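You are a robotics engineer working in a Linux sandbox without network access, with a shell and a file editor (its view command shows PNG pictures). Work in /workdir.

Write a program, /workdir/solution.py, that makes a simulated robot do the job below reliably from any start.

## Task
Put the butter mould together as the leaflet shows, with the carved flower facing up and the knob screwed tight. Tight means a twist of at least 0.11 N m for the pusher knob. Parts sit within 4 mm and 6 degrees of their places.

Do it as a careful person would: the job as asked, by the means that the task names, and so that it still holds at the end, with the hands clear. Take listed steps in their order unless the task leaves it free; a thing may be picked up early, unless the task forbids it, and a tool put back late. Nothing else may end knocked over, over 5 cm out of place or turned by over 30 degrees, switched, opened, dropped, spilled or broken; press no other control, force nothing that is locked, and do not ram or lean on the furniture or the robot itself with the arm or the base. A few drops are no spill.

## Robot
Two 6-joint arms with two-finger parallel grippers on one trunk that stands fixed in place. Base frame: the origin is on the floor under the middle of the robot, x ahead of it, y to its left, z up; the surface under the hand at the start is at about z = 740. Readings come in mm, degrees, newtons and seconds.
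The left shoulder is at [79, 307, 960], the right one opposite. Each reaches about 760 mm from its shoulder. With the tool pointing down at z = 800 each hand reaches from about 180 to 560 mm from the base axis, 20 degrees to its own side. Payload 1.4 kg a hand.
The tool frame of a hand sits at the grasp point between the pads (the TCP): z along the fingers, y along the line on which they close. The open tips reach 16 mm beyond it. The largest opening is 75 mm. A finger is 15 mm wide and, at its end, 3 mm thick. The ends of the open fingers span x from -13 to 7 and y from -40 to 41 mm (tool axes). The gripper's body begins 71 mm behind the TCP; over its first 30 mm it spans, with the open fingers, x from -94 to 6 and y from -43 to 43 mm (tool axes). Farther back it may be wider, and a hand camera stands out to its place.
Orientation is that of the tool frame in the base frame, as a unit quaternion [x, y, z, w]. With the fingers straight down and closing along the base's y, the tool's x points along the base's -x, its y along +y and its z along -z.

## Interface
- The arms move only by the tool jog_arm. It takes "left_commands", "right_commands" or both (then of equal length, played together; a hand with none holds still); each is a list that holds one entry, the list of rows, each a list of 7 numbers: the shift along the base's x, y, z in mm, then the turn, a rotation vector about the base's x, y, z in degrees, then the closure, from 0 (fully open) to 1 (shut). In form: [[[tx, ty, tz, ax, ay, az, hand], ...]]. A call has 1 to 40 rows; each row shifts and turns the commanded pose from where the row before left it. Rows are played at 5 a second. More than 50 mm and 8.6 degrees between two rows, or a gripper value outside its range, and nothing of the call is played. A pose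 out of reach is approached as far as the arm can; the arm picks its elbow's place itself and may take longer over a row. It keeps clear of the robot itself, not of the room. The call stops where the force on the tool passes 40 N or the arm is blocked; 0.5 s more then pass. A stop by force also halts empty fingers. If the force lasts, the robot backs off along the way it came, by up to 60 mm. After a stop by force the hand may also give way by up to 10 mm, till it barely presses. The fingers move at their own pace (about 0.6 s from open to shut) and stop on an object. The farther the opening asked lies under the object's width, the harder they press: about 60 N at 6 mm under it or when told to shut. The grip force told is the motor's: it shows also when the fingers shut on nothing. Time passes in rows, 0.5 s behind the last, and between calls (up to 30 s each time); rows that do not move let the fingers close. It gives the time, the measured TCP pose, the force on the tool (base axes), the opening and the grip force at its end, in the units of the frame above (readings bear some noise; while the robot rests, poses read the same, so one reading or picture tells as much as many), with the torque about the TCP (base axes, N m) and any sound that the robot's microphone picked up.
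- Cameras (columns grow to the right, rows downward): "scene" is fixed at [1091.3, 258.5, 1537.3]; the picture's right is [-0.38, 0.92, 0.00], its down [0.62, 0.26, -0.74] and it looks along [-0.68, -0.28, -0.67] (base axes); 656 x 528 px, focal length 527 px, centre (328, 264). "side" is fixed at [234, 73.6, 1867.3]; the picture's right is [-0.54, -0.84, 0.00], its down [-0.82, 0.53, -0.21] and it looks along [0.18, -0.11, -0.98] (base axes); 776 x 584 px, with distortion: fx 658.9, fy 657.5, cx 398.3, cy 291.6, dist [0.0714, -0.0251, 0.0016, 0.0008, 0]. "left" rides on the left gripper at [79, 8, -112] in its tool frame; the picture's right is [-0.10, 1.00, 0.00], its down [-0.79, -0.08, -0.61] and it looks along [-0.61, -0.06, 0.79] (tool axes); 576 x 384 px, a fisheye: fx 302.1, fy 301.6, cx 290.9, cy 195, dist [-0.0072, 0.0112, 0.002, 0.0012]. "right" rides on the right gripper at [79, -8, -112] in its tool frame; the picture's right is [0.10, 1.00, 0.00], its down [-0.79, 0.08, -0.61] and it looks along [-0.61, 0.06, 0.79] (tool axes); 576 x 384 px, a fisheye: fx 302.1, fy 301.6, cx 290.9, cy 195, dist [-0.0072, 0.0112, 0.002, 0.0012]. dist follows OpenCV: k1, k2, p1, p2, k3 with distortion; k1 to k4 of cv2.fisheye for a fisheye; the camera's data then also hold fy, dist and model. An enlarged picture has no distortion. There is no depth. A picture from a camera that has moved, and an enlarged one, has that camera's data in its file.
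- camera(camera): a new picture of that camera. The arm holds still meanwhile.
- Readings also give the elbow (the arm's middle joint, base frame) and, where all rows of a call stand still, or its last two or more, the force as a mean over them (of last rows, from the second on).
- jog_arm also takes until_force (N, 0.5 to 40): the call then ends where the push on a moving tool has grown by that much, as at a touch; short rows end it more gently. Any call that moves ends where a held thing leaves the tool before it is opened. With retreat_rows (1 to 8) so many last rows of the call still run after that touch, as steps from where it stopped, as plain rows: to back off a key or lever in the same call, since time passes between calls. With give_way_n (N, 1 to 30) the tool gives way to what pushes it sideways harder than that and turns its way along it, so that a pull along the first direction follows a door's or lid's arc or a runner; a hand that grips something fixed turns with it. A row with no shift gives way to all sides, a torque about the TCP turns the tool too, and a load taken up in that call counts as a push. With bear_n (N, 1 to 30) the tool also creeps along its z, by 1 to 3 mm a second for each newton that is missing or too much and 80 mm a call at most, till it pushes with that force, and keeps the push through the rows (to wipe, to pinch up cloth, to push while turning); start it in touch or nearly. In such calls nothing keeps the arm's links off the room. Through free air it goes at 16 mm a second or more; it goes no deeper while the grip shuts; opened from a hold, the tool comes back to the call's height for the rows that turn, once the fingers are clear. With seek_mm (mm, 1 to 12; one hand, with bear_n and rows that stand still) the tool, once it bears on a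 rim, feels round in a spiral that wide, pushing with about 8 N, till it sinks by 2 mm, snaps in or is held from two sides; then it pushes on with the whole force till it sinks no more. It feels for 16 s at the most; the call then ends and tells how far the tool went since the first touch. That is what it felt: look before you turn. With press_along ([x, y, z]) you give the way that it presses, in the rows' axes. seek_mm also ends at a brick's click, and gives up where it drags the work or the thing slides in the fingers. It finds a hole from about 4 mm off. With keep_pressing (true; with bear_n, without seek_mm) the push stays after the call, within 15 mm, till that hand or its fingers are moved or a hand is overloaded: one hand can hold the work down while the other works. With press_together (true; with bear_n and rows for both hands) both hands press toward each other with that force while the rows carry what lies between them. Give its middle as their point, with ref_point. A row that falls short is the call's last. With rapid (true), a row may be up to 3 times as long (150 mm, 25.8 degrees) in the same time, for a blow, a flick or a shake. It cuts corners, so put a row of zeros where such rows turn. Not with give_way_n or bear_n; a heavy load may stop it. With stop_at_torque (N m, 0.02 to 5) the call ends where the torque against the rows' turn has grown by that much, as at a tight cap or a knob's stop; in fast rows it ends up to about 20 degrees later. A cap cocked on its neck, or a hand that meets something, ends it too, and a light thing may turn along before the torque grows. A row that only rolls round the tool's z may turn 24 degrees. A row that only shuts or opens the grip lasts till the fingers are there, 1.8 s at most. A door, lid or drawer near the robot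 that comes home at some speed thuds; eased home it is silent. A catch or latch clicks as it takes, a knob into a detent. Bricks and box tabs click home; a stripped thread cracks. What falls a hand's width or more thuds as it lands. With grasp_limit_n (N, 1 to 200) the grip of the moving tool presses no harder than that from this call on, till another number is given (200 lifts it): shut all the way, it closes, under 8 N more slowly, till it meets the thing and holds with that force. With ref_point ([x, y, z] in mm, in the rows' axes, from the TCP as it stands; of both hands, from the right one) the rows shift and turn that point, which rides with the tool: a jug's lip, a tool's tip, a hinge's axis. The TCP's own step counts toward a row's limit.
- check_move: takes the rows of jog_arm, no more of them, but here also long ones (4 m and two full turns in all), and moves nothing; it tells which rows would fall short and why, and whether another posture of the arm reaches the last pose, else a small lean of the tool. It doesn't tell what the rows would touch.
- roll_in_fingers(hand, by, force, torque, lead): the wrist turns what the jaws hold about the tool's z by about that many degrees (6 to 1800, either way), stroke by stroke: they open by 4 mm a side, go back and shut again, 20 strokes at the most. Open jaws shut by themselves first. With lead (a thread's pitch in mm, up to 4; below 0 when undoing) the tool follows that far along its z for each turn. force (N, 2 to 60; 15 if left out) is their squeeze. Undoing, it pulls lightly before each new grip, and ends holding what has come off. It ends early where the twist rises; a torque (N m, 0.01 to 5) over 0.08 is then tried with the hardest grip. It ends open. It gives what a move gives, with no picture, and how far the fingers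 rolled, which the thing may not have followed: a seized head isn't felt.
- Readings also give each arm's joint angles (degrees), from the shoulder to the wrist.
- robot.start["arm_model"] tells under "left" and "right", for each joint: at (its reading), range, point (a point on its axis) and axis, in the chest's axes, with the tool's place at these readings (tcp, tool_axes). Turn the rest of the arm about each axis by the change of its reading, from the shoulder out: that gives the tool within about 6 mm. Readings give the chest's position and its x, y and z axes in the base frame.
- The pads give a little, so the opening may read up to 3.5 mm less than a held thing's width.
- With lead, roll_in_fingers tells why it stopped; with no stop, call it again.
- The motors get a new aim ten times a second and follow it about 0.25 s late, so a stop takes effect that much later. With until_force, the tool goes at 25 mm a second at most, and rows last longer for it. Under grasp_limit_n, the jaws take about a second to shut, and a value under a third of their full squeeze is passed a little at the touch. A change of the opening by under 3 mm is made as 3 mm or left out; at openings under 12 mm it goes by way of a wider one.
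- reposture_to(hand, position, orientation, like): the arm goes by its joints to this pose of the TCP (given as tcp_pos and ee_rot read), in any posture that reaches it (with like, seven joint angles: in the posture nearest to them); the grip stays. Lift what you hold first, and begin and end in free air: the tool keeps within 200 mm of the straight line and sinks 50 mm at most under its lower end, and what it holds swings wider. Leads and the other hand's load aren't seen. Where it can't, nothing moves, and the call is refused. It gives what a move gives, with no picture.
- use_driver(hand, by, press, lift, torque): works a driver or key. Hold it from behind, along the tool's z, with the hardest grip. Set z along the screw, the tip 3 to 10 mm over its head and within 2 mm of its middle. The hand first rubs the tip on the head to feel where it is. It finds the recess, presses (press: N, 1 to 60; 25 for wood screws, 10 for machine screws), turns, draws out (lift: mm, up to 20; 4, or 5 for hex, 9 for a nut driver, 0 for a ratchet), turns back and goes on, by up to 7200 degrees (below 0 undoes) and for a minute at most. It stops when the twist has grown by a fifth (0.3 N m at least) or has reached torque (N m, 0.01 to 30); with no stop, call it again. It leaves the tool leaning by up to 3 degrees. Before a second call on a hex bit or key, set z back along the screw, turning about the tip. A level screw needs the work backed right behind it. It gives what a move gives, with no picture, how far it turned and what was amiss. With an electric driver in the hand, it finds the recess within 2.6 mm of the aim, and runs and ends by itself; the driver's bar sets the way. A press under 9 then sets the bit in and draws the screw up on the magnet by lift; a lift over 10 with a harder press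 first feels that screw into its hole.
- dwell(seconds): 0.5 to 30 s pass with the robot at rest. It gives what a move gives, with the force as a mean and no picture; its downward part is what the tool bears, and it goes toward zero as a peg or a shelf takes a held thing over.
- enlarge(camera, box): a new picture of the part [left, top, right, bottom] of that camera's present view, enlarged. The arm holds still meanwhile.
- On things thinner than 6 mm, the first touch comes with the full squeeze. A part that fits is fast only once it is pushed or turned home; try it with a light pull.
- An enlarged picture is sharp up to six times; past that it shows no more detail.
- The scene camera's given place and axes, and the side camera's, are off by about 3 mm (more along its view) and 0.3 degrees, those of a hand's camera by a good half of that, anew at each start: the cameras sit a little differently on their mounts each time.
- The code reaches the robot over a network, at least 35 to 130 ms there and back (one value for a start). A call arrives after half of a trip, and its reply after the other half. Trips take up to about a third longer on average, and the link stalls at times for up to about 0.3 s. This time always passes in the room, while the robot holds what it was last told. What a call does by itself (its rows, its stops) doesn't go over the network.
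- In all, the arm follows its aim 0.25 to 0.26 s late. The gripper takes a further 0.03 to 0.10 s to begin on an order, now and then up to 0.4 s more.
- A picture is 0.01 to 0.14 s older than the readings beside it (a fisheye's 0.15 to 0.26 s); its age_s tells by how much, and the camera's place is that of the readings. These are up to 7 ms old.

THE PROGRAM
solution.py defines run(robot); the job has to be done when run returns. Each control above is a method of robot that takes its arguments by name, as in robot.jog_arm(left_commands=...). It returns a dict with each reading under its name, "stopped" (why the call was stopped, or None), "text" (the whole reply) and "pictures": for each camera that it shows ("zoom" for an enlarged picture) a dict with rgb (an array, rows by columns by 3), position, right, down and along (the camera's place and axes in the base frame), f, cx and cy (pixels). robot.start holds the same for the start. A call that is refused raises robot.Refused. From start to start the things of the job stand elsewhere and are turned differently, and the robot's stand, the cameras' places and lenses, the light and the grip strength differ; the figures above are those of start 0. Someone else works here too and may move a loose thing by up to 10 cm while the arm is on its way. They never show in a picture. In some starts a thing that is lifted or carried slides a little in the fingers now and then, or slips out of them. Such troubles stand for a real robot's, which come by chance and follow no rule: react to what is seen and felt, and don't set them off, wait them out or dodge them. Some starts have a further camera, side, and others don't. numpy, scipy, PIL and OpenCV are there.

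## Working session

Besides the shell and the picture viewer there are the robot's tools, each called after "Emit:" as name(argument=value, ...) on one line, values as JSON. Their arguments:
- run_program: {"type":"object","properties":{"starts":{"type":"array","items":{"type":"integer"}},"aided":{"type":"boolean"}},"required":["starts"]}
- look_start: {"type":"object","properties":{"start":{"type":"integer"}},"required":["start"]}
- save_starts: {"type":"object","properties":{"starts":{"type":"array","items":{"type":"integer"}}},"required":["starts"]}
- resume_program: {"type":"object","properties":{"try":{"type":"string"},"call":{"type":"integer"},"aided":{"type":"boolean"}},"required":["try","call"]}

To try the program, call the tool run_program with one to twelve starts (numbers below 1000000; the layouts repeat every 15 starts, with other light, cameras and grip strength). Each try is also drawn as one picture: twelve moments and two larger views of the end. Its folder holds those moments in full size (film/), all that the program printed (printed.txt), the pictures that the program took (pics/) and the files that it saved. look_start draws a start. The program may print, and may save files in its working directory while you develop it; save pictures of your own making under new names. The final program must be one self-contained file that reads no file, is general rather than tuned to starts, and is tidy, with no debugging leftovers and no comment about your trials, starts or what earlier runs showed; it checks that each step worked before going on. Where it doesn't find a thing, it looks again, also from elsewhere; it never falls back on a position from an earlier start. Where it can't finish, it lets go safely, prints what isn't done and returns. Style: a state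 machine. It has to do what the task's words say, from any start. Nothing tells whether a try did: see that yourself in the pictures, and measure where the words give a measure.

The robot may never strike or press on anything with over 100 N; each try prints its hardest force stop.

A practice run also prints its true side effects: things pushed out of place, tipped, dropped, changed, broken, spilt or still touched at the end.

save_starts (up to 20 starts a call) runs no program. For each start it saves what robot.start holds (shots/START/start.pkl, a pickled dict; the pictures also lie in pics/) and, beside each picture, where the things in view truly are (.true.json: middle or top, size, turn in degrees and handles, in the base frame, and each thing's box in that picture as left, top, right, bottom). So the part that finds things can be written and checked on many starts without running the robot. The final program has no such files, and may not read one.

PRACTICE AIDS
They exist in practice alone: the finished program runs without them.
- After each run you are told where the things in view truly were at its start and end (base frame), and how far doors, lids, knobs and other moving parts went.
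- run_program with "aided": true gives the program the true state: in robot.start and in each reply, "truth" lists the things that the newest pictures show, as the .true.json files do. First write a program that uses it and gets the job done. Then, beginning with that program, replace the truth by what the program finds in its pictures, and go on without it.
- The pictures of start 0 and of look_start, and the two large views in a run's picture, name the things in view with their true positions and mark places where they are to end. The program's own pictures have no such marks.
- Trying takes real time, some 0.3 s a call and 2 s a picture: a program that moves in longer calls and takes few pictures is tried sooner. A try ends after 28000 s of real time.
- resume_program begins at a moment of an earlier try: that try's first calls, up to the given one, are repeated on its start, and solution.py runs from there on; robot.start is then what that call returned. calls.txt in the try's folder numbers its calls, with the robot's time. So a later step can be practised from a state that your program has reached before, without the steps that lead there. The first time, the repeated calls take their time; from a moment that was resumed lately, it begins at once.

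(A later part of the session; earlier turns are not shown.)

```bash
cd /workdir; cat src/f_robot.py src/g_world.py
```

```text
# ---------------------------------------------------------------- arms and cameras

def camera_pose(picture):
    u, _, vt = np.linalg.svd(np.c_[picture['right'], picture['down'], picture['along']])
    return frame(picture['position'], u @ vt)


class Arm:
    """One arm. Poses given to it are true ones; it keeps learning how its readings differ from the truth."""

    FRICTION = vec(0.03, 0.1, 0.08, 0.11, 0.13, 0.18)      # degrees by which each joint trails its command
    ERRORS = np.r_[[0.7, 0.8, 0.8, 1.5, 1.5, 2.0], [0.8] * 4, [1.5] * 3, [1.0] * 3, [2.0] * 3]
    PLAY = vec(0.9, 0.9, 0.9, 0.2, 0.2, 0.2)              # error that no posture explains
    JITTER = vec(0.4, 0.4, 0.4, 0.15, 0.15, 0.15)         # error that is new after every move

    def __init__(self, robot, name, belief):
        self.robot, self.name, self.belief = robot, name, belief
        start = robot.start
        self.linkage = Linkage(start['arm_model'][name], frame(start['chest position']))
        self.read = self.aim = self._reading(start)
        self.errors = belief.add(Numbers(len(self.ERRORS)), self.ERRORS)
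        self.tool = belief.add(Node(self.read, shape=PALM), self.PLAY)
        self.slopes = self._slopes(self.read)
        belief.derive(self.tool, self.PLAY, [(self.errors, self.slopes)])
        self.fingers = {side: Node(np.eye(4), self.tool, shape) for side, shape in FINGERS.items()}
        self.links = Node(np.eye(4), shape=Shape())
        self.trail = np.zeros(6)            # the way each joint last moved
        self.opening = WIDEST               # as ordered
        self.load = None
        self._follow(start)

    def _reading(self, reply):
        return frame(reply[self.name + '_tcp_pos'], Rotation.from_quat(reply[self.name + '_ee_rot']).as_matrix())

    def _slopes(self, read):
        """The tool's error for each of the arm's errors: joint offsets, joint sag, tool offsets and a shift."""
        T, points, axes = self.linkage.forward(self.linkage.inverse(read)[0])
        joints = np.c_[np.radians(np.cross(axes, T[:3, 3] - points)), axes].T
        weight = (np.cross(apply(T, (-44, 0, -110)) - points, -UP) * axes).sum(1) / 300
        return np.c_[joints, (joints * weight)[:, 1:5], np.kron(np.eye(2), T[:3, :3]), np.eye(6, 3)]

    def _follow(self, reply):
        """Carry the belief over to a new reading."""
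        read = self._reading(reply)
        slopes = self._slopes(read)
        way = offset(read, self.read)
        kept = np.exp(-np.linalg.norm(way[:3]) / 400 - np.linalg.norm(way[3:]) / 120)
        change = slopes - kept * self.slopes
        self.tool.value = nudged(read, kept * offset(self.tool.value, self.read) + change @ self.errors.value)
        self.belief.derive(self.tool, np.hypot(self.PLAY * np.sqrt(1 - kept ** 2), self.JITTER),
                           [(self.tool, kept * np.eye(6)), (self.errors, change)])
        self.read, self.slopes, self.reply = read, slopes, reply
        self.width, self.force = reply[self.name + '_width'], vec(*reply[self.name + '_force'])
        for side, finger in self.fingers.items():
            finger.value = frame((0, side * self.width / 2, 0))
        self.links.shape.solids = self.rods(self.joints())

    def rods(self, q):
        T, points, _ = self.linkage.forward(q)
        return [Rod(a, b, 50.0) for a, b in zip(points[1:], [*points[2:], apply(T, (-44, 0, -150))])]

    def joints(self):
        return self.linkage.inverse(self.read)[0]

    def reading_for(self, T):
        """What the arm would read with its tool truly at T."""
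        way = offset(T, self.tool.value)
        kept = np.exp(-np.linalg.norm(way[:3]) / 400 - np.linalg.norm(way[3:]) / 120)
        error = offset(self.tool.value, self.read)
        guess = nudged(T, -error)
        return nudged(T, -kept * error - (self._slopes(guess) - kept * self.slopes) @ self.errors.value)

    def room(self, T):
        """Degrees left to the nearest joint limit with the tool at T; roughly, where that is far from zero."""
        rough = self.linkage.inverse(T)[1]
        return self.linkage.inverse(self.reading_for(T))[1] if -12 < rough < 22 else rough

    def _row(self, step):
        return [*map(float, step), float(np.clip(1 - self.opening / WIDEST, 0, 1))]

    def jog(self, steps, **options):
        """Play steps of the commanded pose. Returns why the arm stopped short, if it did."""
        for first in range(0, len(steps), 40):
            rows = [self._row(step) for step in steps[first:first + 40]]
            reply = self.robot.jog_arm(**{self.name + '_commands': [rows]}, **options)
            self._follow(reply)
            if reply['stopped']:
                self.aim = self.read
                return reply['stopped']
        return None

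    def glide(self, poses, strained=False, **options):
        """Pass through true tool poses, one a row, making up for the joints' friction, and come to rest.

        strained: something has kept the tool from its last aim, so that the rows have to start from there.
        """
        q = self.joints()
        if not strained:
            self.aim = self.linkage.forward(q + self.FRICTION * self.trail)[0]
        steps = []
        for T in poses:
            goal = self.linkage.inverse(self.reading_for(T))[0]
            self.trail = np.where(np.abs(goal - q) > 0.02, np.sign(goal - q), self.trail)
            q, last = goal, self.aim
            self.aim = self.linkage.forward(q + self.FRICTION * self.trail)[0]
            step = offset(self.aim, last)
            pieces = int(np.ceil(max(np.linalg.norm(step[:3]) / 48, np.linalg.norm(step[3:]) / 8.4, 1e-9)))
            steps += [step / pieces] * pieces
        return self.jog(steps + [np.zeros(6)] * 2, **options)

    def set_fingers(self, opening, squeeze=200):
        self.opening = opening
        return self.jog([np.zeros(6)] * (4 if squeeze > 60 else 7), grasp_limit_n=squeeze)


class Camera:
    """A fixed camera, or one that rides on an arm."""

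    WOBBLE = vec(0.1, 0.1, 0.1, 0.01, 0.01, 0.01)         # error that is new in every picture

    def __init__(self, robot, name, belief, arm=None):
        self.robot, self.name, self.arm = robot, name, arm
        self.lens = robot.start['pictures'][name]
        pose = camera_pose(self.lens)
        if arm:
            self.node = belief.add(Node(inv(arm.read) @ pose, arm.tool), [1.8] * 3 + [0.25] * 3)
        else:
            self.node = belief.add(Node(pose), [3.5] * 3 + [0.35] * 3)

    def pixels(self, slopes):
        """Where rays (x / z, y / z) lie in the plain picture."""
        lens = self.lens
        K = np.array([[lens['f'], 0, lens['cx']], [0, lens.get('fy', lens['f']), lens['cy']], [0, 0, 1]], float)
        rays, still = np.c_[slopes, np.ones(len(slopes))], np.zeros(3)
        if lens.get('model') == 'fisheye':
            return cv2.fisheye.projectPoints(rays[None], still, still, K, np.array(lens['dist'], float))[0][0]
        return cv2.projectPoints(rays, still, still, K, np.array(lens.get('dist', np.zeros(5)), float))[0][:, 0]

    def box(self, points):
        """The part of the plain picture whose enlargement shows the points; None if they are out of view."""
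        x = apply(inv(self.node.pose), points)
        slopes = np.clip(x[:, :2] / np.maximum(x[:, 2:], 1.0), -1.3, 1.3)
        low, high = slopes.min(0), slopes.max(0)
        size = vec(*self.lens['rgb'].shape[1::-1])
        if self.arm:
            # The enlargement is the square round the box: a flat box gives a better hold on its height.
            middle = np.clip((low + high) / 2, (-0.9, -0.6), (0.9, 0.6))
            half = np.clip(np.maximum(high - middle, middle - low).max() * 1.08, 0.2, 1.1)
            (left, row), (right, other_row) = self.pixels(middle + [(-half, 0), (half, 0)])
            corners = np.array([(left, (row + other_row) / 2 - 8), (right, (row + other_row) / 2 + 8)])
        else:
            uv = self.pixels(slopes)
            low, high = np.maximum(uv.min(0), 0), np.minimum(uv.max(0), size)
            if (high - low).min() < 8:
                return None
            half = size * np.clip(((high - low + 8) / size).max(), 1 / 6, 1) / 2
            middle = np.clip((low + high) / 2, half, size - half)
            corners = np.array([middle - half, middle + half])
        corners = np.clip(np.round(corners), 0, size).astype(int)
        return corners.ravel().tolist() if (corners[1] - corners[0]).min() >= 8 else None

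    def view(self, points):
        box = self.box(points)
        if box is None:
            return None
        return View(self.robot.enlarge(camera=self.name, box=box)['pictures']['zoom'], self.node)


# ---------------------------------------------------------------- what is where

class Thing(Node):
    """A part or a mat. Its parent is a tool while it is held, and the base board once it is fitted."""

    def __init__(self, kind):
        super().__init__(np.eye(4), shape=kind.shape)
        self.kind = kind
        self.found = self.ever_found = False

    @property
    def top(self):
        return self.box()[:, 2].max()

    def box(self, margin=0.0):
        """Corners of the box round it, in the base frame."""
        x, y, z = self.kind.size
        x, y = x / 2 + margin, y / 2 + margin
        return apply(self.pose, [(a, b, c) for a in (-x, x) for b in (-y, y) for c in (-margin, z + margin)])


def fixture(pose, *solids):
    node = Node(pose, shape=Shape())
    node.shape.solids = list(solids)
    return node


def gap(points, nodes, limit=40.0):
    """The distance from the points to the nearest of the nodes' solids, up to a limit."""
    low, high = points.min(0), points.max(0)
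    for node in nodes:
        pose, own = node.pose, None
        for solid in node.shape.solids:
            middle = apply(pose, solid.middle)
            if np.linalg.norm(middle - np.clip(middle, low, high)) < solid.radius + limit:
                own = apply(inv(pose), points) if own is None else own
                near = own[((own - solid.middle) ** 2).sum(1) < (solid.radius + limit) ** 2]
                limit = min(limit, solid.distance(near).min(initial=limit))
    return limit


class World:
    """The robot's picture of itself and of the things on the table."""

    RESTING = vec(6, 6, 0.2, 0.1, 0.1, 5)                 # doubts about a thing that lies flat,
    LEANING = vec(6, 6, 4, 4, 4, 5)                       # one that may lean on an edge,
    GRIPPED = vec(2, 0.3, 2, 0.8, 2.5, 0.8)               # and one in the fingers (tool axes)
    SLIPPED = vec(6, 0.5, 6, 1, 5, 1)
    NUDGED = vec(10, 10, 0.3, 0.3, 0.3, 5)
    RAISED = vec(2, 2, 8, 3, 3, 2)

    def __init__(self, robot):
        self.robot, self.belief = robot, Belief()
        self.arms = [Arm(robot, name, self.belief) for name in ('right', 'left')]
        for arm in self.arms:
            arm.camera = Camera(robot, arm.name, self.belief, arm)
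        self.fixed_cameras = [Camera(robot, name, self.belief) for name in ('scene', 'side')
                              if name in robot.start['pictures']]
        self.stock = [self.belief.add(Thing(kind), [0] * 6) for kind in (BASE, MATS, MATS, *LEAFLET)]
        self.base = self.stock[0]
        self.fixtures = [fixture(np.eye(4), block((-100, 158), (-450, 450), (TABLE, TABLE + 135)))]

    @property
    def things(self):
        return [thing for thing in self.stock if (self.base if thing.parent is self.base else thing).found]

    @property
    def missing(self):
        return [thing for thing in self.stock if not thing.found]

    def of_kind(self, kind):
        return [thing for thing in self.things if thing.kind is kind]

    def lacking(self, kind):
        return next((thing for thing in self.missing if thing.kind is kind), None)

    def family(self, root):
        return [root] + [thing for thing in self.stock if thing.parent is root]

    def attach(self, thing, parent, doubt, pose=None):
        """Give a thing a new parent (None: the table), and start afresh with its pose."""
        pose = thing.pose if pose is None else pose
        thing.parent, thing.value, thing.found = parent, inv(parent.pose) @ pose if parent else pose, True
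        self.belief.derive(thing, doubt)

    def install(self, part, pose):
        """Count a part as fitted at this pose in the base board's frame."""
        self.attach(part, self.base, vec(part.kind.play, part.kind.play, 0.5, 0.4, 0.4, 0.5), self.base.pose @ pose)

    def lose(self, thing):
        self.attach(thing, None, [0] * 6)
        thing.found, thing.ever_found = False, True

    def bedded(self, kind, pose):
        """How a thing with this face down comes to rest here, on the table or a mat: its pose and the doubts."""
        if kind is MATS:
            return flat(*pose[:2, 3], TABLE, yaw_of(pose)), np.zeros(6)
        points = apply(pose, kind.points)
        middle, floor = (points.min(0) + points.max(0)) / 2, points[:, 2].min()
        foot = points[points[:, 2] < floor + 0.5]
        probes = np.vstack([middle, foot])
        mats = self.of_kind(MATS)
        depths = np.max([(MAT[:2] / 2 - np.abs(apply(inv(mat.pose), probes)[:, :2])).min(1) for mat in mats]
                        + [np.full(len(probes), -99.0)], axis=0)
        if depths[0] > 12:
            return raised(pose, TABLE + MAT[2] - floor), self.RESTING
        if depths.max() < -8:
            return raised(pose, TABLE - floor), self.RESTING if len(mats) == 2 else self.LEANING
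        rows = np.c_[foot[:, :2] - middle[:2], np.ones(len(foot))]
        a, b, c = linprog([0, 0, 1], -rows, -MAT[2] * (depths[1:] > 0), bounds=[(-0.3, 0.3)] * 2 + [(0, None)]).x
        tipped = frame((*middle[:2], TABLE + c), rot(np.degrees([b, -a, 0])))
        return tipped @ frame((-middle[0], -middle[1], -floor)) @ pose, self.LEANING

    def lay(self, thing, pose, camera=None):
        """Let a thing rest at about this pose. If a camera showed it there, it shares that camera's error."""
        if thing.kind in BOARDS and tilt_of(pose) > 135:
            pose = pose @ frame(thing.kind.size * UP) @ DOWN
        pose, doubt = self.bedded(thing.kind, pose)
        self.attach(thing, None, doubt, pose)
        if camera:
            ray = pose[:3, 3] - camera.pose[:3, 3]
            ways = np.c_[np.eye(2), -ray[:2] / ray[2]]
            terms = [(node, np.eye(6, 2) @ node.leverage(pose[:3, 3], ways)) for node in camera.lineage()]
            self.belief.derive(thing, doubt, terms)

    def mat_row(self):
        """A frame between the two mats, x pointing away from the robot, and how far they reach to either side."""
        right, left = sorted((mat.pose[:3, 3] for mat in self.of_kind(MATS)), key=lambda p: p[1])
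        way = left - right
        return flat(*(left + right) / 2, np.degrees(np.arctan2(-way[0], way[1]))), (np.linalg.norm(way) + MAT[0]) / 2

    def covers(self):
        robot = [node for arm in self.arms for node in (arm.tool, arm.links, *arm.fingers.values())]
        return self.things + self.fixtures + robot

    def swivel(self, part, degrees):
        """The doubt about a held part that may have turned by so much between the pads."""
        return degrees * np.r_[np.radians(np.cross((0, 1, 0), part.value[:3, 3] - PAD)), 0, 1, 0][:, None]

    def propped(self, thing):
        """The strays of a loose thing that leans on something, whichever way."""
        pose, strays = thing.value, []
        box = thing.box()
        middle = frame((*box.mean(0)[:2], box[:, 2].min()))
        for axis in (axis for axis in (*pose[:3, :3].T, *-pose[:3, :3].T) if abs(axis[2]) < 0.5):
            tipped = middle @ spin(*8 * axis) @ inv(middle)
            strays.append((raised(tipped, middle[2, 3] - apply(tipped, box)[:, 2].min()) @ pose, self.LEANING, 0.1))
        return strays

    def strays(self, thing):
        """Where else a thing may have got to unnoticed: (pose in its parent's frame, doubt, handicap)."""
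        if thing.parent is None:
            reversal = [(thing.value @ spin(0, 0, 180), self.NUDGED, 0.08)] * (thing.kind is SIDE)
            return [(thing.value, self.NUDGED, 0.05)] + reversal + self.propped(thing) * (thing is not self.base)
        if thing.parent is self.base:
            return [(thing.value, self.RAISED, 0.05)]
        turned = [frame(PAD) @ spin(0, angle, 0) @ frame(-PAD) @ thing.value for angle in (-10, -4.5, 4.5, 10)]
        return [(thing.value, self.GRIPPED, 0.04), (thing.value, self.SLIPPED, 0.1),
                *((pose, self.swivel(thing, 2.5), 0.04) for pose in turned)]

    def standard(self, thing):
        """The least support at which a fit is trusted. The growing mould has many faint edges, and no look-alikes."""
        return 0.45 if len(self.family(thing)) > 1 else 0.57

    def lock(self, views, root, strays=(), leniency=0.0):
        """Fit a thing, with all that is fitted on it, to views. A fit that falls short of the standard is dropped.

        Returns its support (None if the thing is hidden), and how many views agree, less one if it has strayed.
        """
        belief, nodes = self.belief, self.family(root)
        for view in views:
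            view.covers = self.covers()
        views = [view for view in views if sum(trace.weights.sum() for trace in traces_of(view, nodes)) >= 14]
        if not views:
            return None, 0
        before, results = belief.save(), []
        for pose, doubt, handicap in [(root.value, np.zeros(6), 0.0), *strays]:
            belief.restore(before)
            belief.loosen(root, doubt)
            root.value = pose
            prior = belief.save()
            for hints in product(*(seek(belief, traces_of(view, nodes))[:4 - len(views)] or [[]] for view in views)):
                penalty = 0.0015 * fit(belief, views, nodes, sum(hints, [])) ** 2
                scores = np.array([support(traces_of(view, nodes)) for view in views]) - penalty
                results.append((scores.mean() - handicap, scores, handicap > 0, belief.save()))
                belief.restore(prior)
        _, scores, strayed, after = max(results, key=lambda result: result[0])
        score, least = scores.mean() if strayed else scores.max(), self.standard(root)
        belief.restore(after if score >= least - leniency else before)
        return score, (scores >= least - 0.05).sum() - strayed

    def exposure(self, camera, thing):
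        """How many edge points of a thing, with all that is fitted on it, are in a camera's sight."""
        eye, points = camera.node.pose[:3, 3], []
        for node in self.family(thing):
            points.append(apply(node.pose, node.shape.contour(apply(inv(node.pose), eye))[3]))
        return (~hidden(eye, np.vstack(points), self.covers())).sum()

    def look(self, arm, things, points=None, views=1):
        """Look at things with an arm's camera (if any), then with the fixed ones, till so many views agree on each.

        Returns the things that didn't show where they should.
        """
        points = np.vstack([thing.box(8) for thing in things]) if points is None else points
        exposures = {camera: [self.exposure(camera, thing) for thing in things] for camera in self.fixed_cameras}
        cameras = [camera for camera in self.fixed_cameras if max(exposures[camera]) >= 14]
        cameras = ([arm.camera] if arm else []) + sorted(cameras, key=lambda camera: -min(exposures[camera]))
        for camera in cameras:
            self.belief.loosen(camera.node, camera.WOBBLE)
        before, taken, unseen = self.belief.save(), [], things
        for camera in cameras:
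            taken += filter(None, [camera.view(points)])
            if len(taken) >= views or camera is cameras[-1]:
                self.belief.restore(before)
                scores, agreeing = zip(*(self.lock(taken, thing, self.strays(thing)) for thing in things))
                unseen = [thing for thing, score in zip(things, scores) if (score or 0) < self.standard(thing)]
                if not unseen and min(agreeing) >= views:
                    break
        return unseen
```

```bash
cd /workdir; cat src/h_find.py src/i_plan.py
```

```text
class Finder:
    """Searches pictures for the things that are missing."""

    LEAD = 0.22                             # least score in a sweep that is worth a try

    def __init__(self, world):
        self.world = world
        self.figures = {kind: Figure([(kind, np.eye(4))]) for kind in {thing.kind for thing in world.stock}}

    def guises(self, thing):
        """What to search for: a figure, how it lies, and through what angle to turn it about the upright."""
        kind = thing.kind
        if thing is self.world.base:
            fitted = [(part.kind, part.value) for part in self.world.family(thing)[1:]]
            return [(Figure([(BASE, np.eye(4)), *fitted]), spin(0, 0, yaw_of(thing.value) - 90), 180)]
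        toppled = [(self.figures[kind], kind.lying(spin(90, 0, 0)), 360)] * (kind in BOARDS and thing.ever_found)
        return [(self.figures[kind], np.eye(4), kind.period)] + toppled

    def sweep(self, view, low, high):
        missing = sorted(self.world.missing, key=lambda thing: thing.ever_found)
        return Sweep(view, low, high, {thing.kind: self.guises(thing) for thing in missing})

    def candidates(self, kind, sweep, leads):
        """A sweep's leads that are worth a try: (score, how it lies, its place as the camera has it)."""
        for score, pose in leads:
            if score > self.LEAD:
                for flip in (0, 180) if kind is SIDE else (0,):
                    yield score, pose @ spin(0, 0, flip), apply(inv(sweep.camera_pose), pose[:3, 3])

    def lay(self, thing, pose, sighted, view):
        """Lay a thing where the camera's ray to it meets its bed."""
        eye = view.camera.pose[:3, 3]
        ray = apply(view.camera.pose, sighted) - eye
        height = pose[2, 3]
        for _ in range(2):
            placed = frame(eye + ray * (height - eye[2]) / ray[2], pose[:3, :3])
            height = self.world.bedded(thing.kind, placed)[0][2, 3]
        self.world.lay(thing, placed, view.camera)

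    def plausible(self, thing):
        """Whether it lies near the mats, and inside nothing else."""
        world = self.world
        if len(world.of_kind(MATS)) == 2:
            row, reach = world.mat_row()
            x, y, _ = apply(inv(row), thing.pose[:3, 3])
            if x > MAT[0] / 2 + 60 or abs(y) > reach + 60:
                return False
        others = [other for other in world.things if other not in world.family(thing) and other.kind is not MATS]
        return gap(apply(thing.pose, thing.shape.skin[:, :3] - 4 * thing.shape.skin[:, 3:]), others, 1.0) >= 0

    @staticmethod
    def tint(view, thing):
        """How well the colours in the picture suit the thing."""
        points = apply(thing.pose, thing.shape.skin[:, :3] + 0.5 * thing.shape.skin[:, 3:])
        uv = view.project(points)[0]
        shown = view.inside(uv)
        shown[shown] = ~view.hidden(points[shown], thing)
        return sample(view.colours, uv[shown])[:, thing.kind.colour].mean() if shown.any() else 0.0

    def merit(self, thing, views):
        """Fit a thing to the views. Returns how well they bear it out."""
        world, scores = self.world, []
        for view in views:
            strays = world.propped(thing) if thing.ever_found and thing is not world.base else []
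            score = world.lock([view], thing, strays, leniency=0.07)[0] if strays or self.plausible(thing) else None
            if score is not None:
                shown = max(trace.share for trace in traces_of(view, world.family(thing)))
                scores.append(score * (0.6 + 0.4 * self.tint(view, thing)) * min(1.0, 0.5 + shown))
            if max(scores, default=0) < world.standard(thing) - 0.17:
                return 0.0
        return (max(scores) + np.mean(scores)) / 2 if self.plausible(thing) else 0.0

    def attempt(self, thing, lead, views, least):
        """The merit of a thing at a lead, less if that is far from where it was lost. If enough, it counts as found."""
        before, way = self.world.belief.save(), np.linalg.norm(offset(lead[0], thing.pose)[:2])
        self.lay(thing, *lead, views[0])
        merit = self.merit(thing, views) - thing.ever_found * np.interp(way, (150, 400), (0, 0.14))
        if merit < least:
            self.world.belief.restore(before)
            thing.found = False
        return merit

    def find_mats(self, sweeps):
        world = self.world
        for mat in [thing for thing in world.missing if thing.kind is MATS]:
            leads = [(score, pose, sighted, sweep.view) for sweep in sweeps
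                     for score, pose, sighted in self.candidates(MATS, sweep, *sweep.leads[MATS]) if score > 0.38 and
                     all(np.linalg.norm(offset(pose, other.pose)[:2]) > MAT[0] for other in world.of_kind(MATS))]
            if leads:
                self.lay(mat, *max(leads, key=lambda lead: lead[0])[1:])

    def search(self, sweeps):
        """Find what can be found in these sweeps: the mats first, as the rest may lie on them."""
        world, tried = self.world, []
        self.find_mats(sweeps)
        queues = [(kind, sweep, self.candidates(kind, sweep, leads)) for sweep in sweeps
                  for kind in sweep.leads if kind is not MATS for leads in sweep.leads[kind]]
        for _ in range(4):
            for kind, sweep, queue in queues:
                for _, *lead in islice(queue, 4) if world.lacking(kind) else ():
                    views = [sweep.view] + [other.view for other in sweeps if other.view.camera is not sweep.view.camera
                                            and other.covers(lead[0][:2, 3])][:1]
                    tried.append((self.attempt(world.lacking(kind), lead, views, np.inf), kind, lead, views))
            while tried:
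                merit, kind, lead, views = tried.pop(np.argmax([entry[0] for entry in tried]))
                thing = world.lacking(kind)
                if thing and merit > world.standard(thing) - 0.1:
                    self.attempt(thing, lead, views, world.standard(thing))


# ---------------------------------------------------------------- planning grips and ways

class Grip:
    """A way to hold a part: the tool's pose in the part's frame, and the width between the fingers.

    askew: a turn by which the fingers stand off square as they come down; the part follows as they shut.
    lie: the turn from upright in which the part is put down.
    """

    def __init__(self, pose, width, cost, askew=(0, 0, 0), letting=7.0, lie=(0, 0, 0)):
        self.pose, self.width, self.cost, self.askew, self.lie = pose, width, cost, any(askew), lie
        pad = frame(apply(pose, PAD))
        self.taking = pad @ spin(*askew) @ inv(pad) @ pose
        angle = np.radians(np.linalg.norm(askew))
        self.wide = min(width / np.cos(angle) + 32 * np.tan(angle) + 18, WIDEST)
        self.loose = min(width + letting, WIDEST)


def pinch(yaw, tilt, shift, tip_height):
    """Tool pose over a part, tilted about the line of closing, with the lowest finger corner at a height."""
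    T = spin(0, 0, yaw) @ DOWN @ spin(0, tilt, 0)
    lowest = apply(T, [(FINGER_FRONT, 0, 16), (-8, 0, 16)])[:, 2].min()
    pad = apply(T, PAD)
    return frame((shift - pad[0], -pad[1], tip_height - lowest)) @ T


def grips_of(kind):
    tilts = (0, -10, 10, -20, 20, -28, 28, -35, 35, -42, 42) + (-47, 47) * (kind in (TIE, KNOB))
    if kind in (PUSHER, KNOB):
        width, tip, letting = (22, 32, 7) if kind is PUSHER else (42, 11, 18)
        return [Grip(pinch(yaw, tilt, 0, tip), width, abs(tilt) / 12, letting=letting)
                for yaw in range(0, 360, 15) for tilt in tilts]
    tips, shifts = {PLATE: ((4,), (0, 10, 18, 26, 34)), SIDE: ((30,), (0, 12, 24, 36)),
                    END: ((36, 42), (0, 5, 10, 15)), TIE: ((3,), (0, 8, 16, 28))}[kind]
    grips = [Grip(pinch(yaw, tilt, shift, tip), kind.size[1], abs(tilt) / 20 + abs(shift) / 25 + (tip - tips[0]) / 15)
             for yaw in (0, 180) for tilt in tilts for tip in tips for shift in sorted({*shifts, *(-s for s in shifts)})]
    turns = {TIE: [(0, 0, yaw) for yaw in (-30, -15, 15, 30)], SIDE: [(lean, 0, 0) for lean in (-24, -12, 12, 24)]}
    return grips + [Grip(pinch(yaw, tilt, 0, tips[0]), kind.size[1], abs(tilt) / 20 + 1 + np.linalg.norm(turn) / 12, turn)
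                    for yaw in (0, 180) for tilt in tilts for turn in turns.get(kind, ())]


GRIPS = {kind: grips_of(kind) for kind in set(LEAFLET)}


def upward(pose):
    """The axis of a thing that points up."""
    return tuple(np.trunc(pose[2, :3] / np.abs(pose[2, :3]).max()))


@cache
def righting_grips(kind, up):
    """Grips for a board that lies with this axis up; none if it is upright.

    Best are those that stand it upright by a quarter turn about the line of closing, next those that stand it
    on end. The rest only bring it to where there is room for that.
    """
    grips = []
    for closing, turn in product(np.vstack([np.eye(3), -np.eye(3)]), (90, 0)):
        if up[2] or closing @ up or kind.size @ np.abs(closing) > WIDEST - 8:
            continue
        rest = kind.lying(frame(R=[np.cross(closing, up), closing, up]))
        lie = kind.lying(spin(0, -turn, 0) @ rest)
        length, width, height = np.abs(rest[:3, :3]) @ kind.size
        tilts = (28, 35, 42, 48, 55, 62) if turn else (0, 15, 30, 42)
        tips = (max(3, 0.5 * height - 12), max(6, 0.7 * height - 12))
        for yaw, tilt, shift, tip in product((0, 180), tilts, (0, 8, 16) + (32,) * int(length > 100), tips):
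            hold = inv(rest) @ pinch(yaw, -tilt if yaw else tilt, shift, tip)
            if min(apply(pose @ hold, PALM_POINTS)[:, 2].min() for pose in (rest, raised(lie, -5))) > 10:
                cost = 20 * (1 - abs(lie[2, 2]) + (not turn)) + shift / 25 + (tip > tips[0])
                grips.append(Grip(hold, width, cost, letting=18, lie=tuple(turn_of(lie[:3, :3]))))
    return grips


def drawn_off(T, pose, rise):
    """Where open fingers at T get clear of a part at this pose: so much higher, or farther back if it is on end."""
    return T @ frame((0, 0, -80)) if abs(pose[2, 0]) > 0.7 else raised(T, rise)


class Move:
    """A part's trip in one grip: to its seat, or to a free spot from where another grip can take it."""

    def __init__(self, part, arm, grip, goal, seated):
        self.part, self.arm, self.grip, self.goal, self.seated = part, arm, grip, goal, seated
        self.start = part.pose

    def outdated(self):
        """Whether the part lies elsewhere than this move was planned for."""
        change = offset(self.part.pose, self.start)
        return np.linalg.norm(change[:3]) > 20 or np.linalg.norm(change[3:]) > 8 and bool(self.part.kind.period)


class Planner:
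    ROOM = 3.0                              # degrees to keep from the joints' limits
    HOVER = 45.0                            # a grip is taken and left by a straight way of this length
    PULL = 60.0                             # the length of a raking stroke
    RESTAGING = 2.5                         # the cost of putting a part down and taking it anew

    def __init__(self, world):
        self.world = world
        self.failures = Counter()           # how often each arm and grip has come to grief

    def obstacles(self, *leaving):
        return [node for node in self.world.things + self.world.fixtures if node not in leaving]

    def reach_cost(self, arm, pose, hold, rise=HOVER):
        """The cost of working at a thing with the tool at hold in its frame; infinite out of reach."""
        room = min(arm.room(pose @ hold), arm.room(drawn_off(pose @ hold, pose, rise)))
        return np.inf if room < self.ROOM else 3 * max(0.0, 1 - room / 18) ** 2

    def crowd_cost(self, part, pose, T, opening):
        """The cost of the hand's nearness to things, at T and on its way out, with the part at this pose."""
        hand = hand_points(opening)
        points = apply(T, hand)
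        if points[:, 2].min() < TABLE + 2 or gap(points, [Node(pose, shape=part.shape)], 3) < 2:
            return np.inf
        others = self.obstacles(part)
        mats = self.world.of_kind(MATS)
        if gap(points, mats, 3) < 1.5:
            return np.inf
        others = [node for node in others if node not in mats]
        least = min(gap(apply(way, hand), others, 12) for way in [T, *straight(T, drawn_off(T, pose, 35), 20)])
        return np.inf if least < 1.5 else (12 - least) ** 2 / 50

    def cheapest(self, options, crowding):
        """The best of (cost, option) pairs after crowding(option), which is slow to work out, is added."""
        best = (np.inf, None)
        for cost, option in sorted(options, key=lambda pair: pair[0]):
            if cost >= best[0]:
                break
            best = min(best, (cost + crowding(option), option), key=lambda pair: pair[0])
        return best

    def pick_cost(self, part, arm, grip):
        return self.reach_cost(arm, part.pose, grip.taking) + self.failures[arm, grip]

    def pick_crowding(self, part, grip):
        turned = apply(part.pose @ grip.taking @ inv(grip.pose), part.kind.points)
        if grip.askew and gap(turned, self.obstacles(part, *self.world.of_kind(MATS)), 5) < 4:
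            return np.inf
        return self.crowd_cost(part, part.pose, part.pose @ grip.taking, grip.wide)

    def plan(self, part, seats):
        """The next move that brings a part nearer to one of the seats, and the cost."""
        kind = part.kind
        if tilt_of(part.pose) > 45:
            return self.righting(part)
        pick_cost, at_pick = cache(partial(self.pick_cost, part)), cache(partial(self.pick_crowding, part))

        @cache
        def at_seat(move):
            seat = self.world.base.pose @ move.goal
            return self.crowd_cost(part, seat, seat @ move.grip.pose, move.grip.loose)

        ends = self.endings(part, seats)
        direct = self.cheapest([(cost + pick_cost(move.arm, move.grip), move) for cost, move in ends],
                               lambda move: at_pick(move.grip) + at_seat(move))
        last_cost, last = self.cheapest([(cost, move) for cost, move in ends if not move.grip.askew], at_seat)
        if last is None or direct[0] < last_cost + self.RESTAGING:
            return direct
        sequels = [(last.arm, turn @ last.grip.pose, last.grip.wide) for turn in kind.twins(np.eye(4))]
        cost, move = self.staging(part, GRIPS[kind], lambda lie: sequels)
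        return min(direct, (cost + last_cost + self.RESTAGING, move), key=lambda pair: pair[0])

    def righting(self, board):
        """The next move that brings a toppled board nearer to standing upright, and the cost."""
        def sequels(lie):
            grips = sorted(righting_grips(board.kind, upward(spin(*lie))), key=lambda grip: grip.cost)[:16]
            return [(arm, grip.pose, grip.wide) for arm in self.world.arms for grip in grips]

        return self.staging(board, righting_grips(board.kind, upward(board.pose)), cache(sequels))

    def staging(self, part, grips, sequels):
        """A move in one of the grips to a free spot, and the cost.

        sequels(lie): the ways (arm, hold, opening) of which one has to take the part on, if it is put down so.
        """
        at_pick = cache(partial(self.pick_crowding, part))

        def again(spot, lie, crowded):
            ways = [(self.reach_cost(arm, spot, hold), (spot @ hold, opening)) for arm, hold, opening in sequels(lie)]
            return self.cheapest(ways, lambda way: crowded and self.crowd_cost(part, spot, *way))[0] if ways else 0.0

        @cache
        def spots(lie):
            return [(cost + again(spot, lie, False), spot) for cost, spot in self.spots(part, lie)]

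        def crowding(move):
            at_spot = self.crowd_cost(part, move.goal, move.goal @ move.grip.pose, move.grip.wide)
            return at_pick(move.grip) + at_spot + again(move.goal, move.grip.lie, True)

        picks = {(arm, grip): self.pick_cost(part, arm, grip) for arm in self.world.arms for grip in grips}
        holds = sorted((hold for hold in picks if picks[hold] < np.inf), key=lambda hold: picks[hold] + hold[1].cost)
        options = []
        for arm, grip in islice((hold for hold in holds if at_pick(hold[1]) < np.inf), 16):
            for cost, spot in spots(grip.lie):
                cost += 0.5 * grip.cost + picks[arm, grip] + self.reach_cost(arm, spot, grip.pose)
                options.append((cost, Move(part, arm, grip, spot, False)))
        return self.cheapest(options, crowding)

    def endings(self, part, seats):
        """All the ways to hold a part in one of the seats, as (cost, move) pairs."""
        kind, found, known = part.kind, [], {}
        goals = [goal for seat in seats for goal in kind.twins(seat)]
        for arm, grip, goal in product(self.world.arms, GRIPS[kind], goals):
            key = (arm, *(goal @ grip.pose).round(2).flat)
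            if key not in known:
                known[key] = self.seat_cost(arm, kind, goal, grip.pose)
            found.append((grip.cost + known[key], Move(part, arm, grip, goal, True)))
        return found

    def seat_cost(self, arm, kind, goal, hold):
        """The cost of holding a part in its seat. The knob needs room to be turned there."""
        seat = self.world.base.pose @ goal
        cost = self.reach_cost(arm, seat, hold, kind.entry + 15)
        if kind is KNOB and cost < np.inf:
            stroke = 10 * len(self.arc(arm, raised(seat, kind.entry), hold, -10))
            return cost / 3 + 500 / stroke if stroke >= 50 and tilt_of(hold @ DOWN) < 36 else np.inf
        return cost

    def arc(self, arm, pose, hold, step):
        """The tool's poses as it turns a thing about the upright, step by step, as far as the arm can go."""
        poses = (pose @ spin(0, 0, yaw) @ hold for yaw in np.arange(1, 240 // abs(step)) * step)
        return list(takewhile(lambda T: arm.room(T) >= self.ROOM + 2, poses))

    def raking(self, part):
        """A move that hooks a fingertip behind one end of a low part and swings it nearer, and the cost."""
        length, width, height = part.kind.size
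        others, itself, options = self.obstacles(part), [Node(np.eye(4), shape=part.shape)], []
        for arm, end in product(self.world.arms, (-1, 1)):
            foot = apply(inv(part.pose), arm.linkage.foot)
            pivot = frame((-0.3 * end * length, 0, 0))
            swung = [part.pose @ pivot @ spin(0, 0, angle * end * np.sign(foot[1])) @ inv(pivot) for angle in (20, 40)]
            blocked = min(gap(apply(raised(pose, 3), part.kind.points), others, 2) for pose in swung) < 1
            spot = vec(0.36 * end * length, -np.sign(foot[1]) * width / 2, height - 7)
            outward = flat(*spot, np.degrees(np.arctan2(*(spot - foot)[1::-1])))
            for tilt, roll in product((20, 30, 38, 44, 48, 52), (0, -45, 45, -90, 90)):
                T = DOWN @ spin(0, -tilt, 0) @ spin(0, 0, roll)
                points = apply(T, hand_points(18))
                shifts = (outward @ frame((behind, 0, 0) - points[points[:, 2].argmin()]) for behind in range(6, 37, 3))
                for shift in islice((shift for shift in shifts if gap(apply(shift, points), itself, 4) > 3), 1):
                    grip = Grip(shift @ T, 0, tilt / 30 + abs(roll) / 90 + 6 * blocked - end * foot[0] / 100)
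                    cost = grip.cost + self.reach_cost(arm, part.pose, grip.pose)
                    options.append((cost, Move(part, arm, grip, swung[-1], False)))

        def crowding(move):
            poses = [self.drawn(move.arm, part.pose @ move.grip.pose, pull) for pull in (0, self.PULL / 2, self.PULL)]
            return max(self.crowd_cost(part, T @ inv(move.grip.pose), T, move.grip.wide) for T in poses)

        return self.cheapest(options, crowding)

    def refuge(self, move):
        """A move that puts a held part down on a free spot; None if there is none."""
        part, arm, grip = move.part, move.arm, move.grip
        options = [(cost + self.reach_cost(arm, spot, grip.pose), spot) for cost, spot in self.spots(part, grip.lie)]
        spot = self.cheapest(options, lambda spot: self.crowd_cost(part, spot, spot @ grip.pose, grip.wide))[1]
        return None if spot is None else Move(part, arm, grip, spot, False)

    def spots(self, part, lie):
        """Free places for a part that lies so, on the bare table near the robot, as (cost, pose) pairs."""
        others, lying, found = self.obstacles(part), part.kind.lying(spin(*lie)), []
        for x, y, yaw in product(range(240, 401, 40), range(-240, 241, 40), range(0, 360, 30)):
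            pose = flat(x, y, TABLE, yaw) @ lying
            free = gap(apply(pose, part.kind.points[::3]), others, 50)
            if free > 20:
                found.append(((50 - free) / 40 + np.hypot(x - 310, y) / 250, pose))
        return sorted(found, key=lambda pair: pair[0])[:120]

    def outlook(self, arm, point):
        """A tool pose high over the table from which the hand's camera sees a point past the fingers."""
        bearing = np.degrees(np.arctan2(*(point - arm.linkage.foot)[1::-1]))
        options = []
        for tilt in (0, 10, 20, 30):
            for distance in (360, 320):
                T = spin(0, 0, bearing) @ DOWN @ spin(0, -tilt, 0)
                T = frame(point - apply(T, arm.camera.node.value[:3, 3] + distance * unit(vec(-0.22, 0, 1)))) @ T
                if T[2, 3] > TABLE + 165:
                    options.append((tilt / 20 + (360 - distance) / 80 + self.reach_cost(arm, np.eye(4), T, 0), T))
        return min(options, key=lambda pair: pair[0])

    def berth(self, arm):
        """Where the idle arm waits: out to its side, and out of the fixed cameras' sight lines if it can be."""
        side = np.sign(arm.linkage.foot[1])
        table = np.array([(x, y, TABLE + 30) for x in range(300, 601, 50) for y in (-500, -400, *range(-300, 101, 50), 250)], float)
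        options = []
        for bearing in (72, 55, 38, 90):
            T = flat(*arm.linkage.foot[:2], 1000, side * bearing) @ frame((250, 0, 0)) @ DOWN
            rods = arm.rods(arm.linkage.inverse(T)[0]) + [Rod(apply(T, (0, 0, -30)), apply(T, (-44, 0, -150)), 70.0)]
            hidden = [np.any([rod.blocks(camera.node.pose[:3, 3], table) for rod in rods], axis=0).mean()
                      for camera in self.world.fixed_cameras]
            options.append((np.mean(hidden) + 0.03 * len(options), T))
        return min(options, key=lambda pair: pair[0])[1]

    @staticmethod
    def drawn(arm, T, pull):
        """T drawn in toward the arm's shoulder."""
        return frame(pull * unit(np.r_[arm.linkage.foot[:2] - T[:2, 3], 0])) @ T

    def aloft(self, arm, T, height):
        """T raised to a height, and drawn in or out as far as the reach needs it."""
        if height <= T[2, 3]:
            return T
        poses = (self.drawn(arm, raised(T, height - T[2, 3]), pull) for pull in (*range(0, 200, 10), -10, -20, -40, -60))
        return next((pose for pose in poses if arm.room(pose) >= self.ROOM - 1), None)

    def route(self, arm, goal):
        """Poses, one a row, that lead the hand and its load up, across and down to a goal; None if there are none."""
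        start, error = arm.tool.value, offset(arm.tool.value, arm.read)
        points = hand_points(arm.width if arm.load else arm.opening)
        if arm.load:
            points = np.vstack([points, apply(arm.load.value, arm.load.kind.points)])
        other = next(a for a in self.world.arms if a is not arm)
        things = self.obstacles(arm.load)

        def clearance(T):
            placed = apply(T, points)
            return min(gap(placed, things, 25), placed[:, 2].min() - TABLE, gap(placed[::5], [other.tool, other.links], 60) - 25)

        def swing(A, B):
            qa, qb = (arm.linkage.inverse(nudged(T, -error))[0] for T in (A, B))
            count = 2 + int(np.abs(qb - qa).max() / 2.0)
            return [nudged(arm.linkage.forward(q)[0], error) for q in np.linspace(qa, qb, count)]

        def line(A, B):
            way = offset(B, A)
            return [nudged(A, way * share) for share in np.linspace(0, 1, 2 + int(np.linalg.norm(way[:3]) / 10))]

        if arm.room(goal) < 0:
            return None
        ends = clearance(start), clearance(goal)
        lowest = cruise = min(start[2, 3], goal[2, 3])
        if np.linalg.norm(offset(start, goal)[:2]) > 40:
            cruise = max(lowest, TABLE + POST_TOP + 14 + max(-(points @ T[2, :3]).min() for T in (start, goal)))
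        for height in np.r_[np.arange(cruise, TABLE + 330, 20), np.arange(cruise - 20, lowest, -20)]:
            up, down = self.aloft(arm, start, height), self.aloft(arm, goal, height)
            if up is None or down is None:
                continue
            path = line(start, up) + swing(up, down) + line(down, goal)
            gone = np.r_[0, np.cumsum([np.linalg.norm(offset(a, b) * (1, 1, 0.1, 2, 2, 2)) for a, b in zip(path, path[1:])])]
            needs = np.minimum(18, np.minimum(min(ends[0], 4) - 2 + gone / 6, min(ends[1], 4) - 2 + (gone[-1] - gone) / 6))
            if all(clearance(path[k]) >= needs[k] for k in np.argsort(np.abs(gone - gone[-1] / 2))):
                return self.paced(path, 30.0 if arm.load else 42.0)
        return None

    @staticmethod
    def paced(path, pace):
        """Poses along a path, one a row, with a soft start and stop."""
        steps = [offset(b, a) for a, b in zip(path, path[1:])]
        rows = np.r_[0, np.cumsum([max(np.linalg.norm(s[:3]) / pace, np.linalg.norm(s[3:]) / 7.5, 1e-6) for s in steps])]
        count = int(np.ceil(rows[-1])) + 2
        speeds = np.minimum(1, np.minimum(np.arange(count) + 0.7, count - np.arange(count) - 0.6) / 2)
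        poses = []
        for mark in np.cumsum(speeds) / speeds.sum() * rows[-1]:
            k = min(np.searchsorted(rows, mark), len(steps)) - 1
            poses.append(nudged(path[k], steps[k] * (mark - rows[k]) / (rows[k + 1] - rows[k])))
        return poses
```

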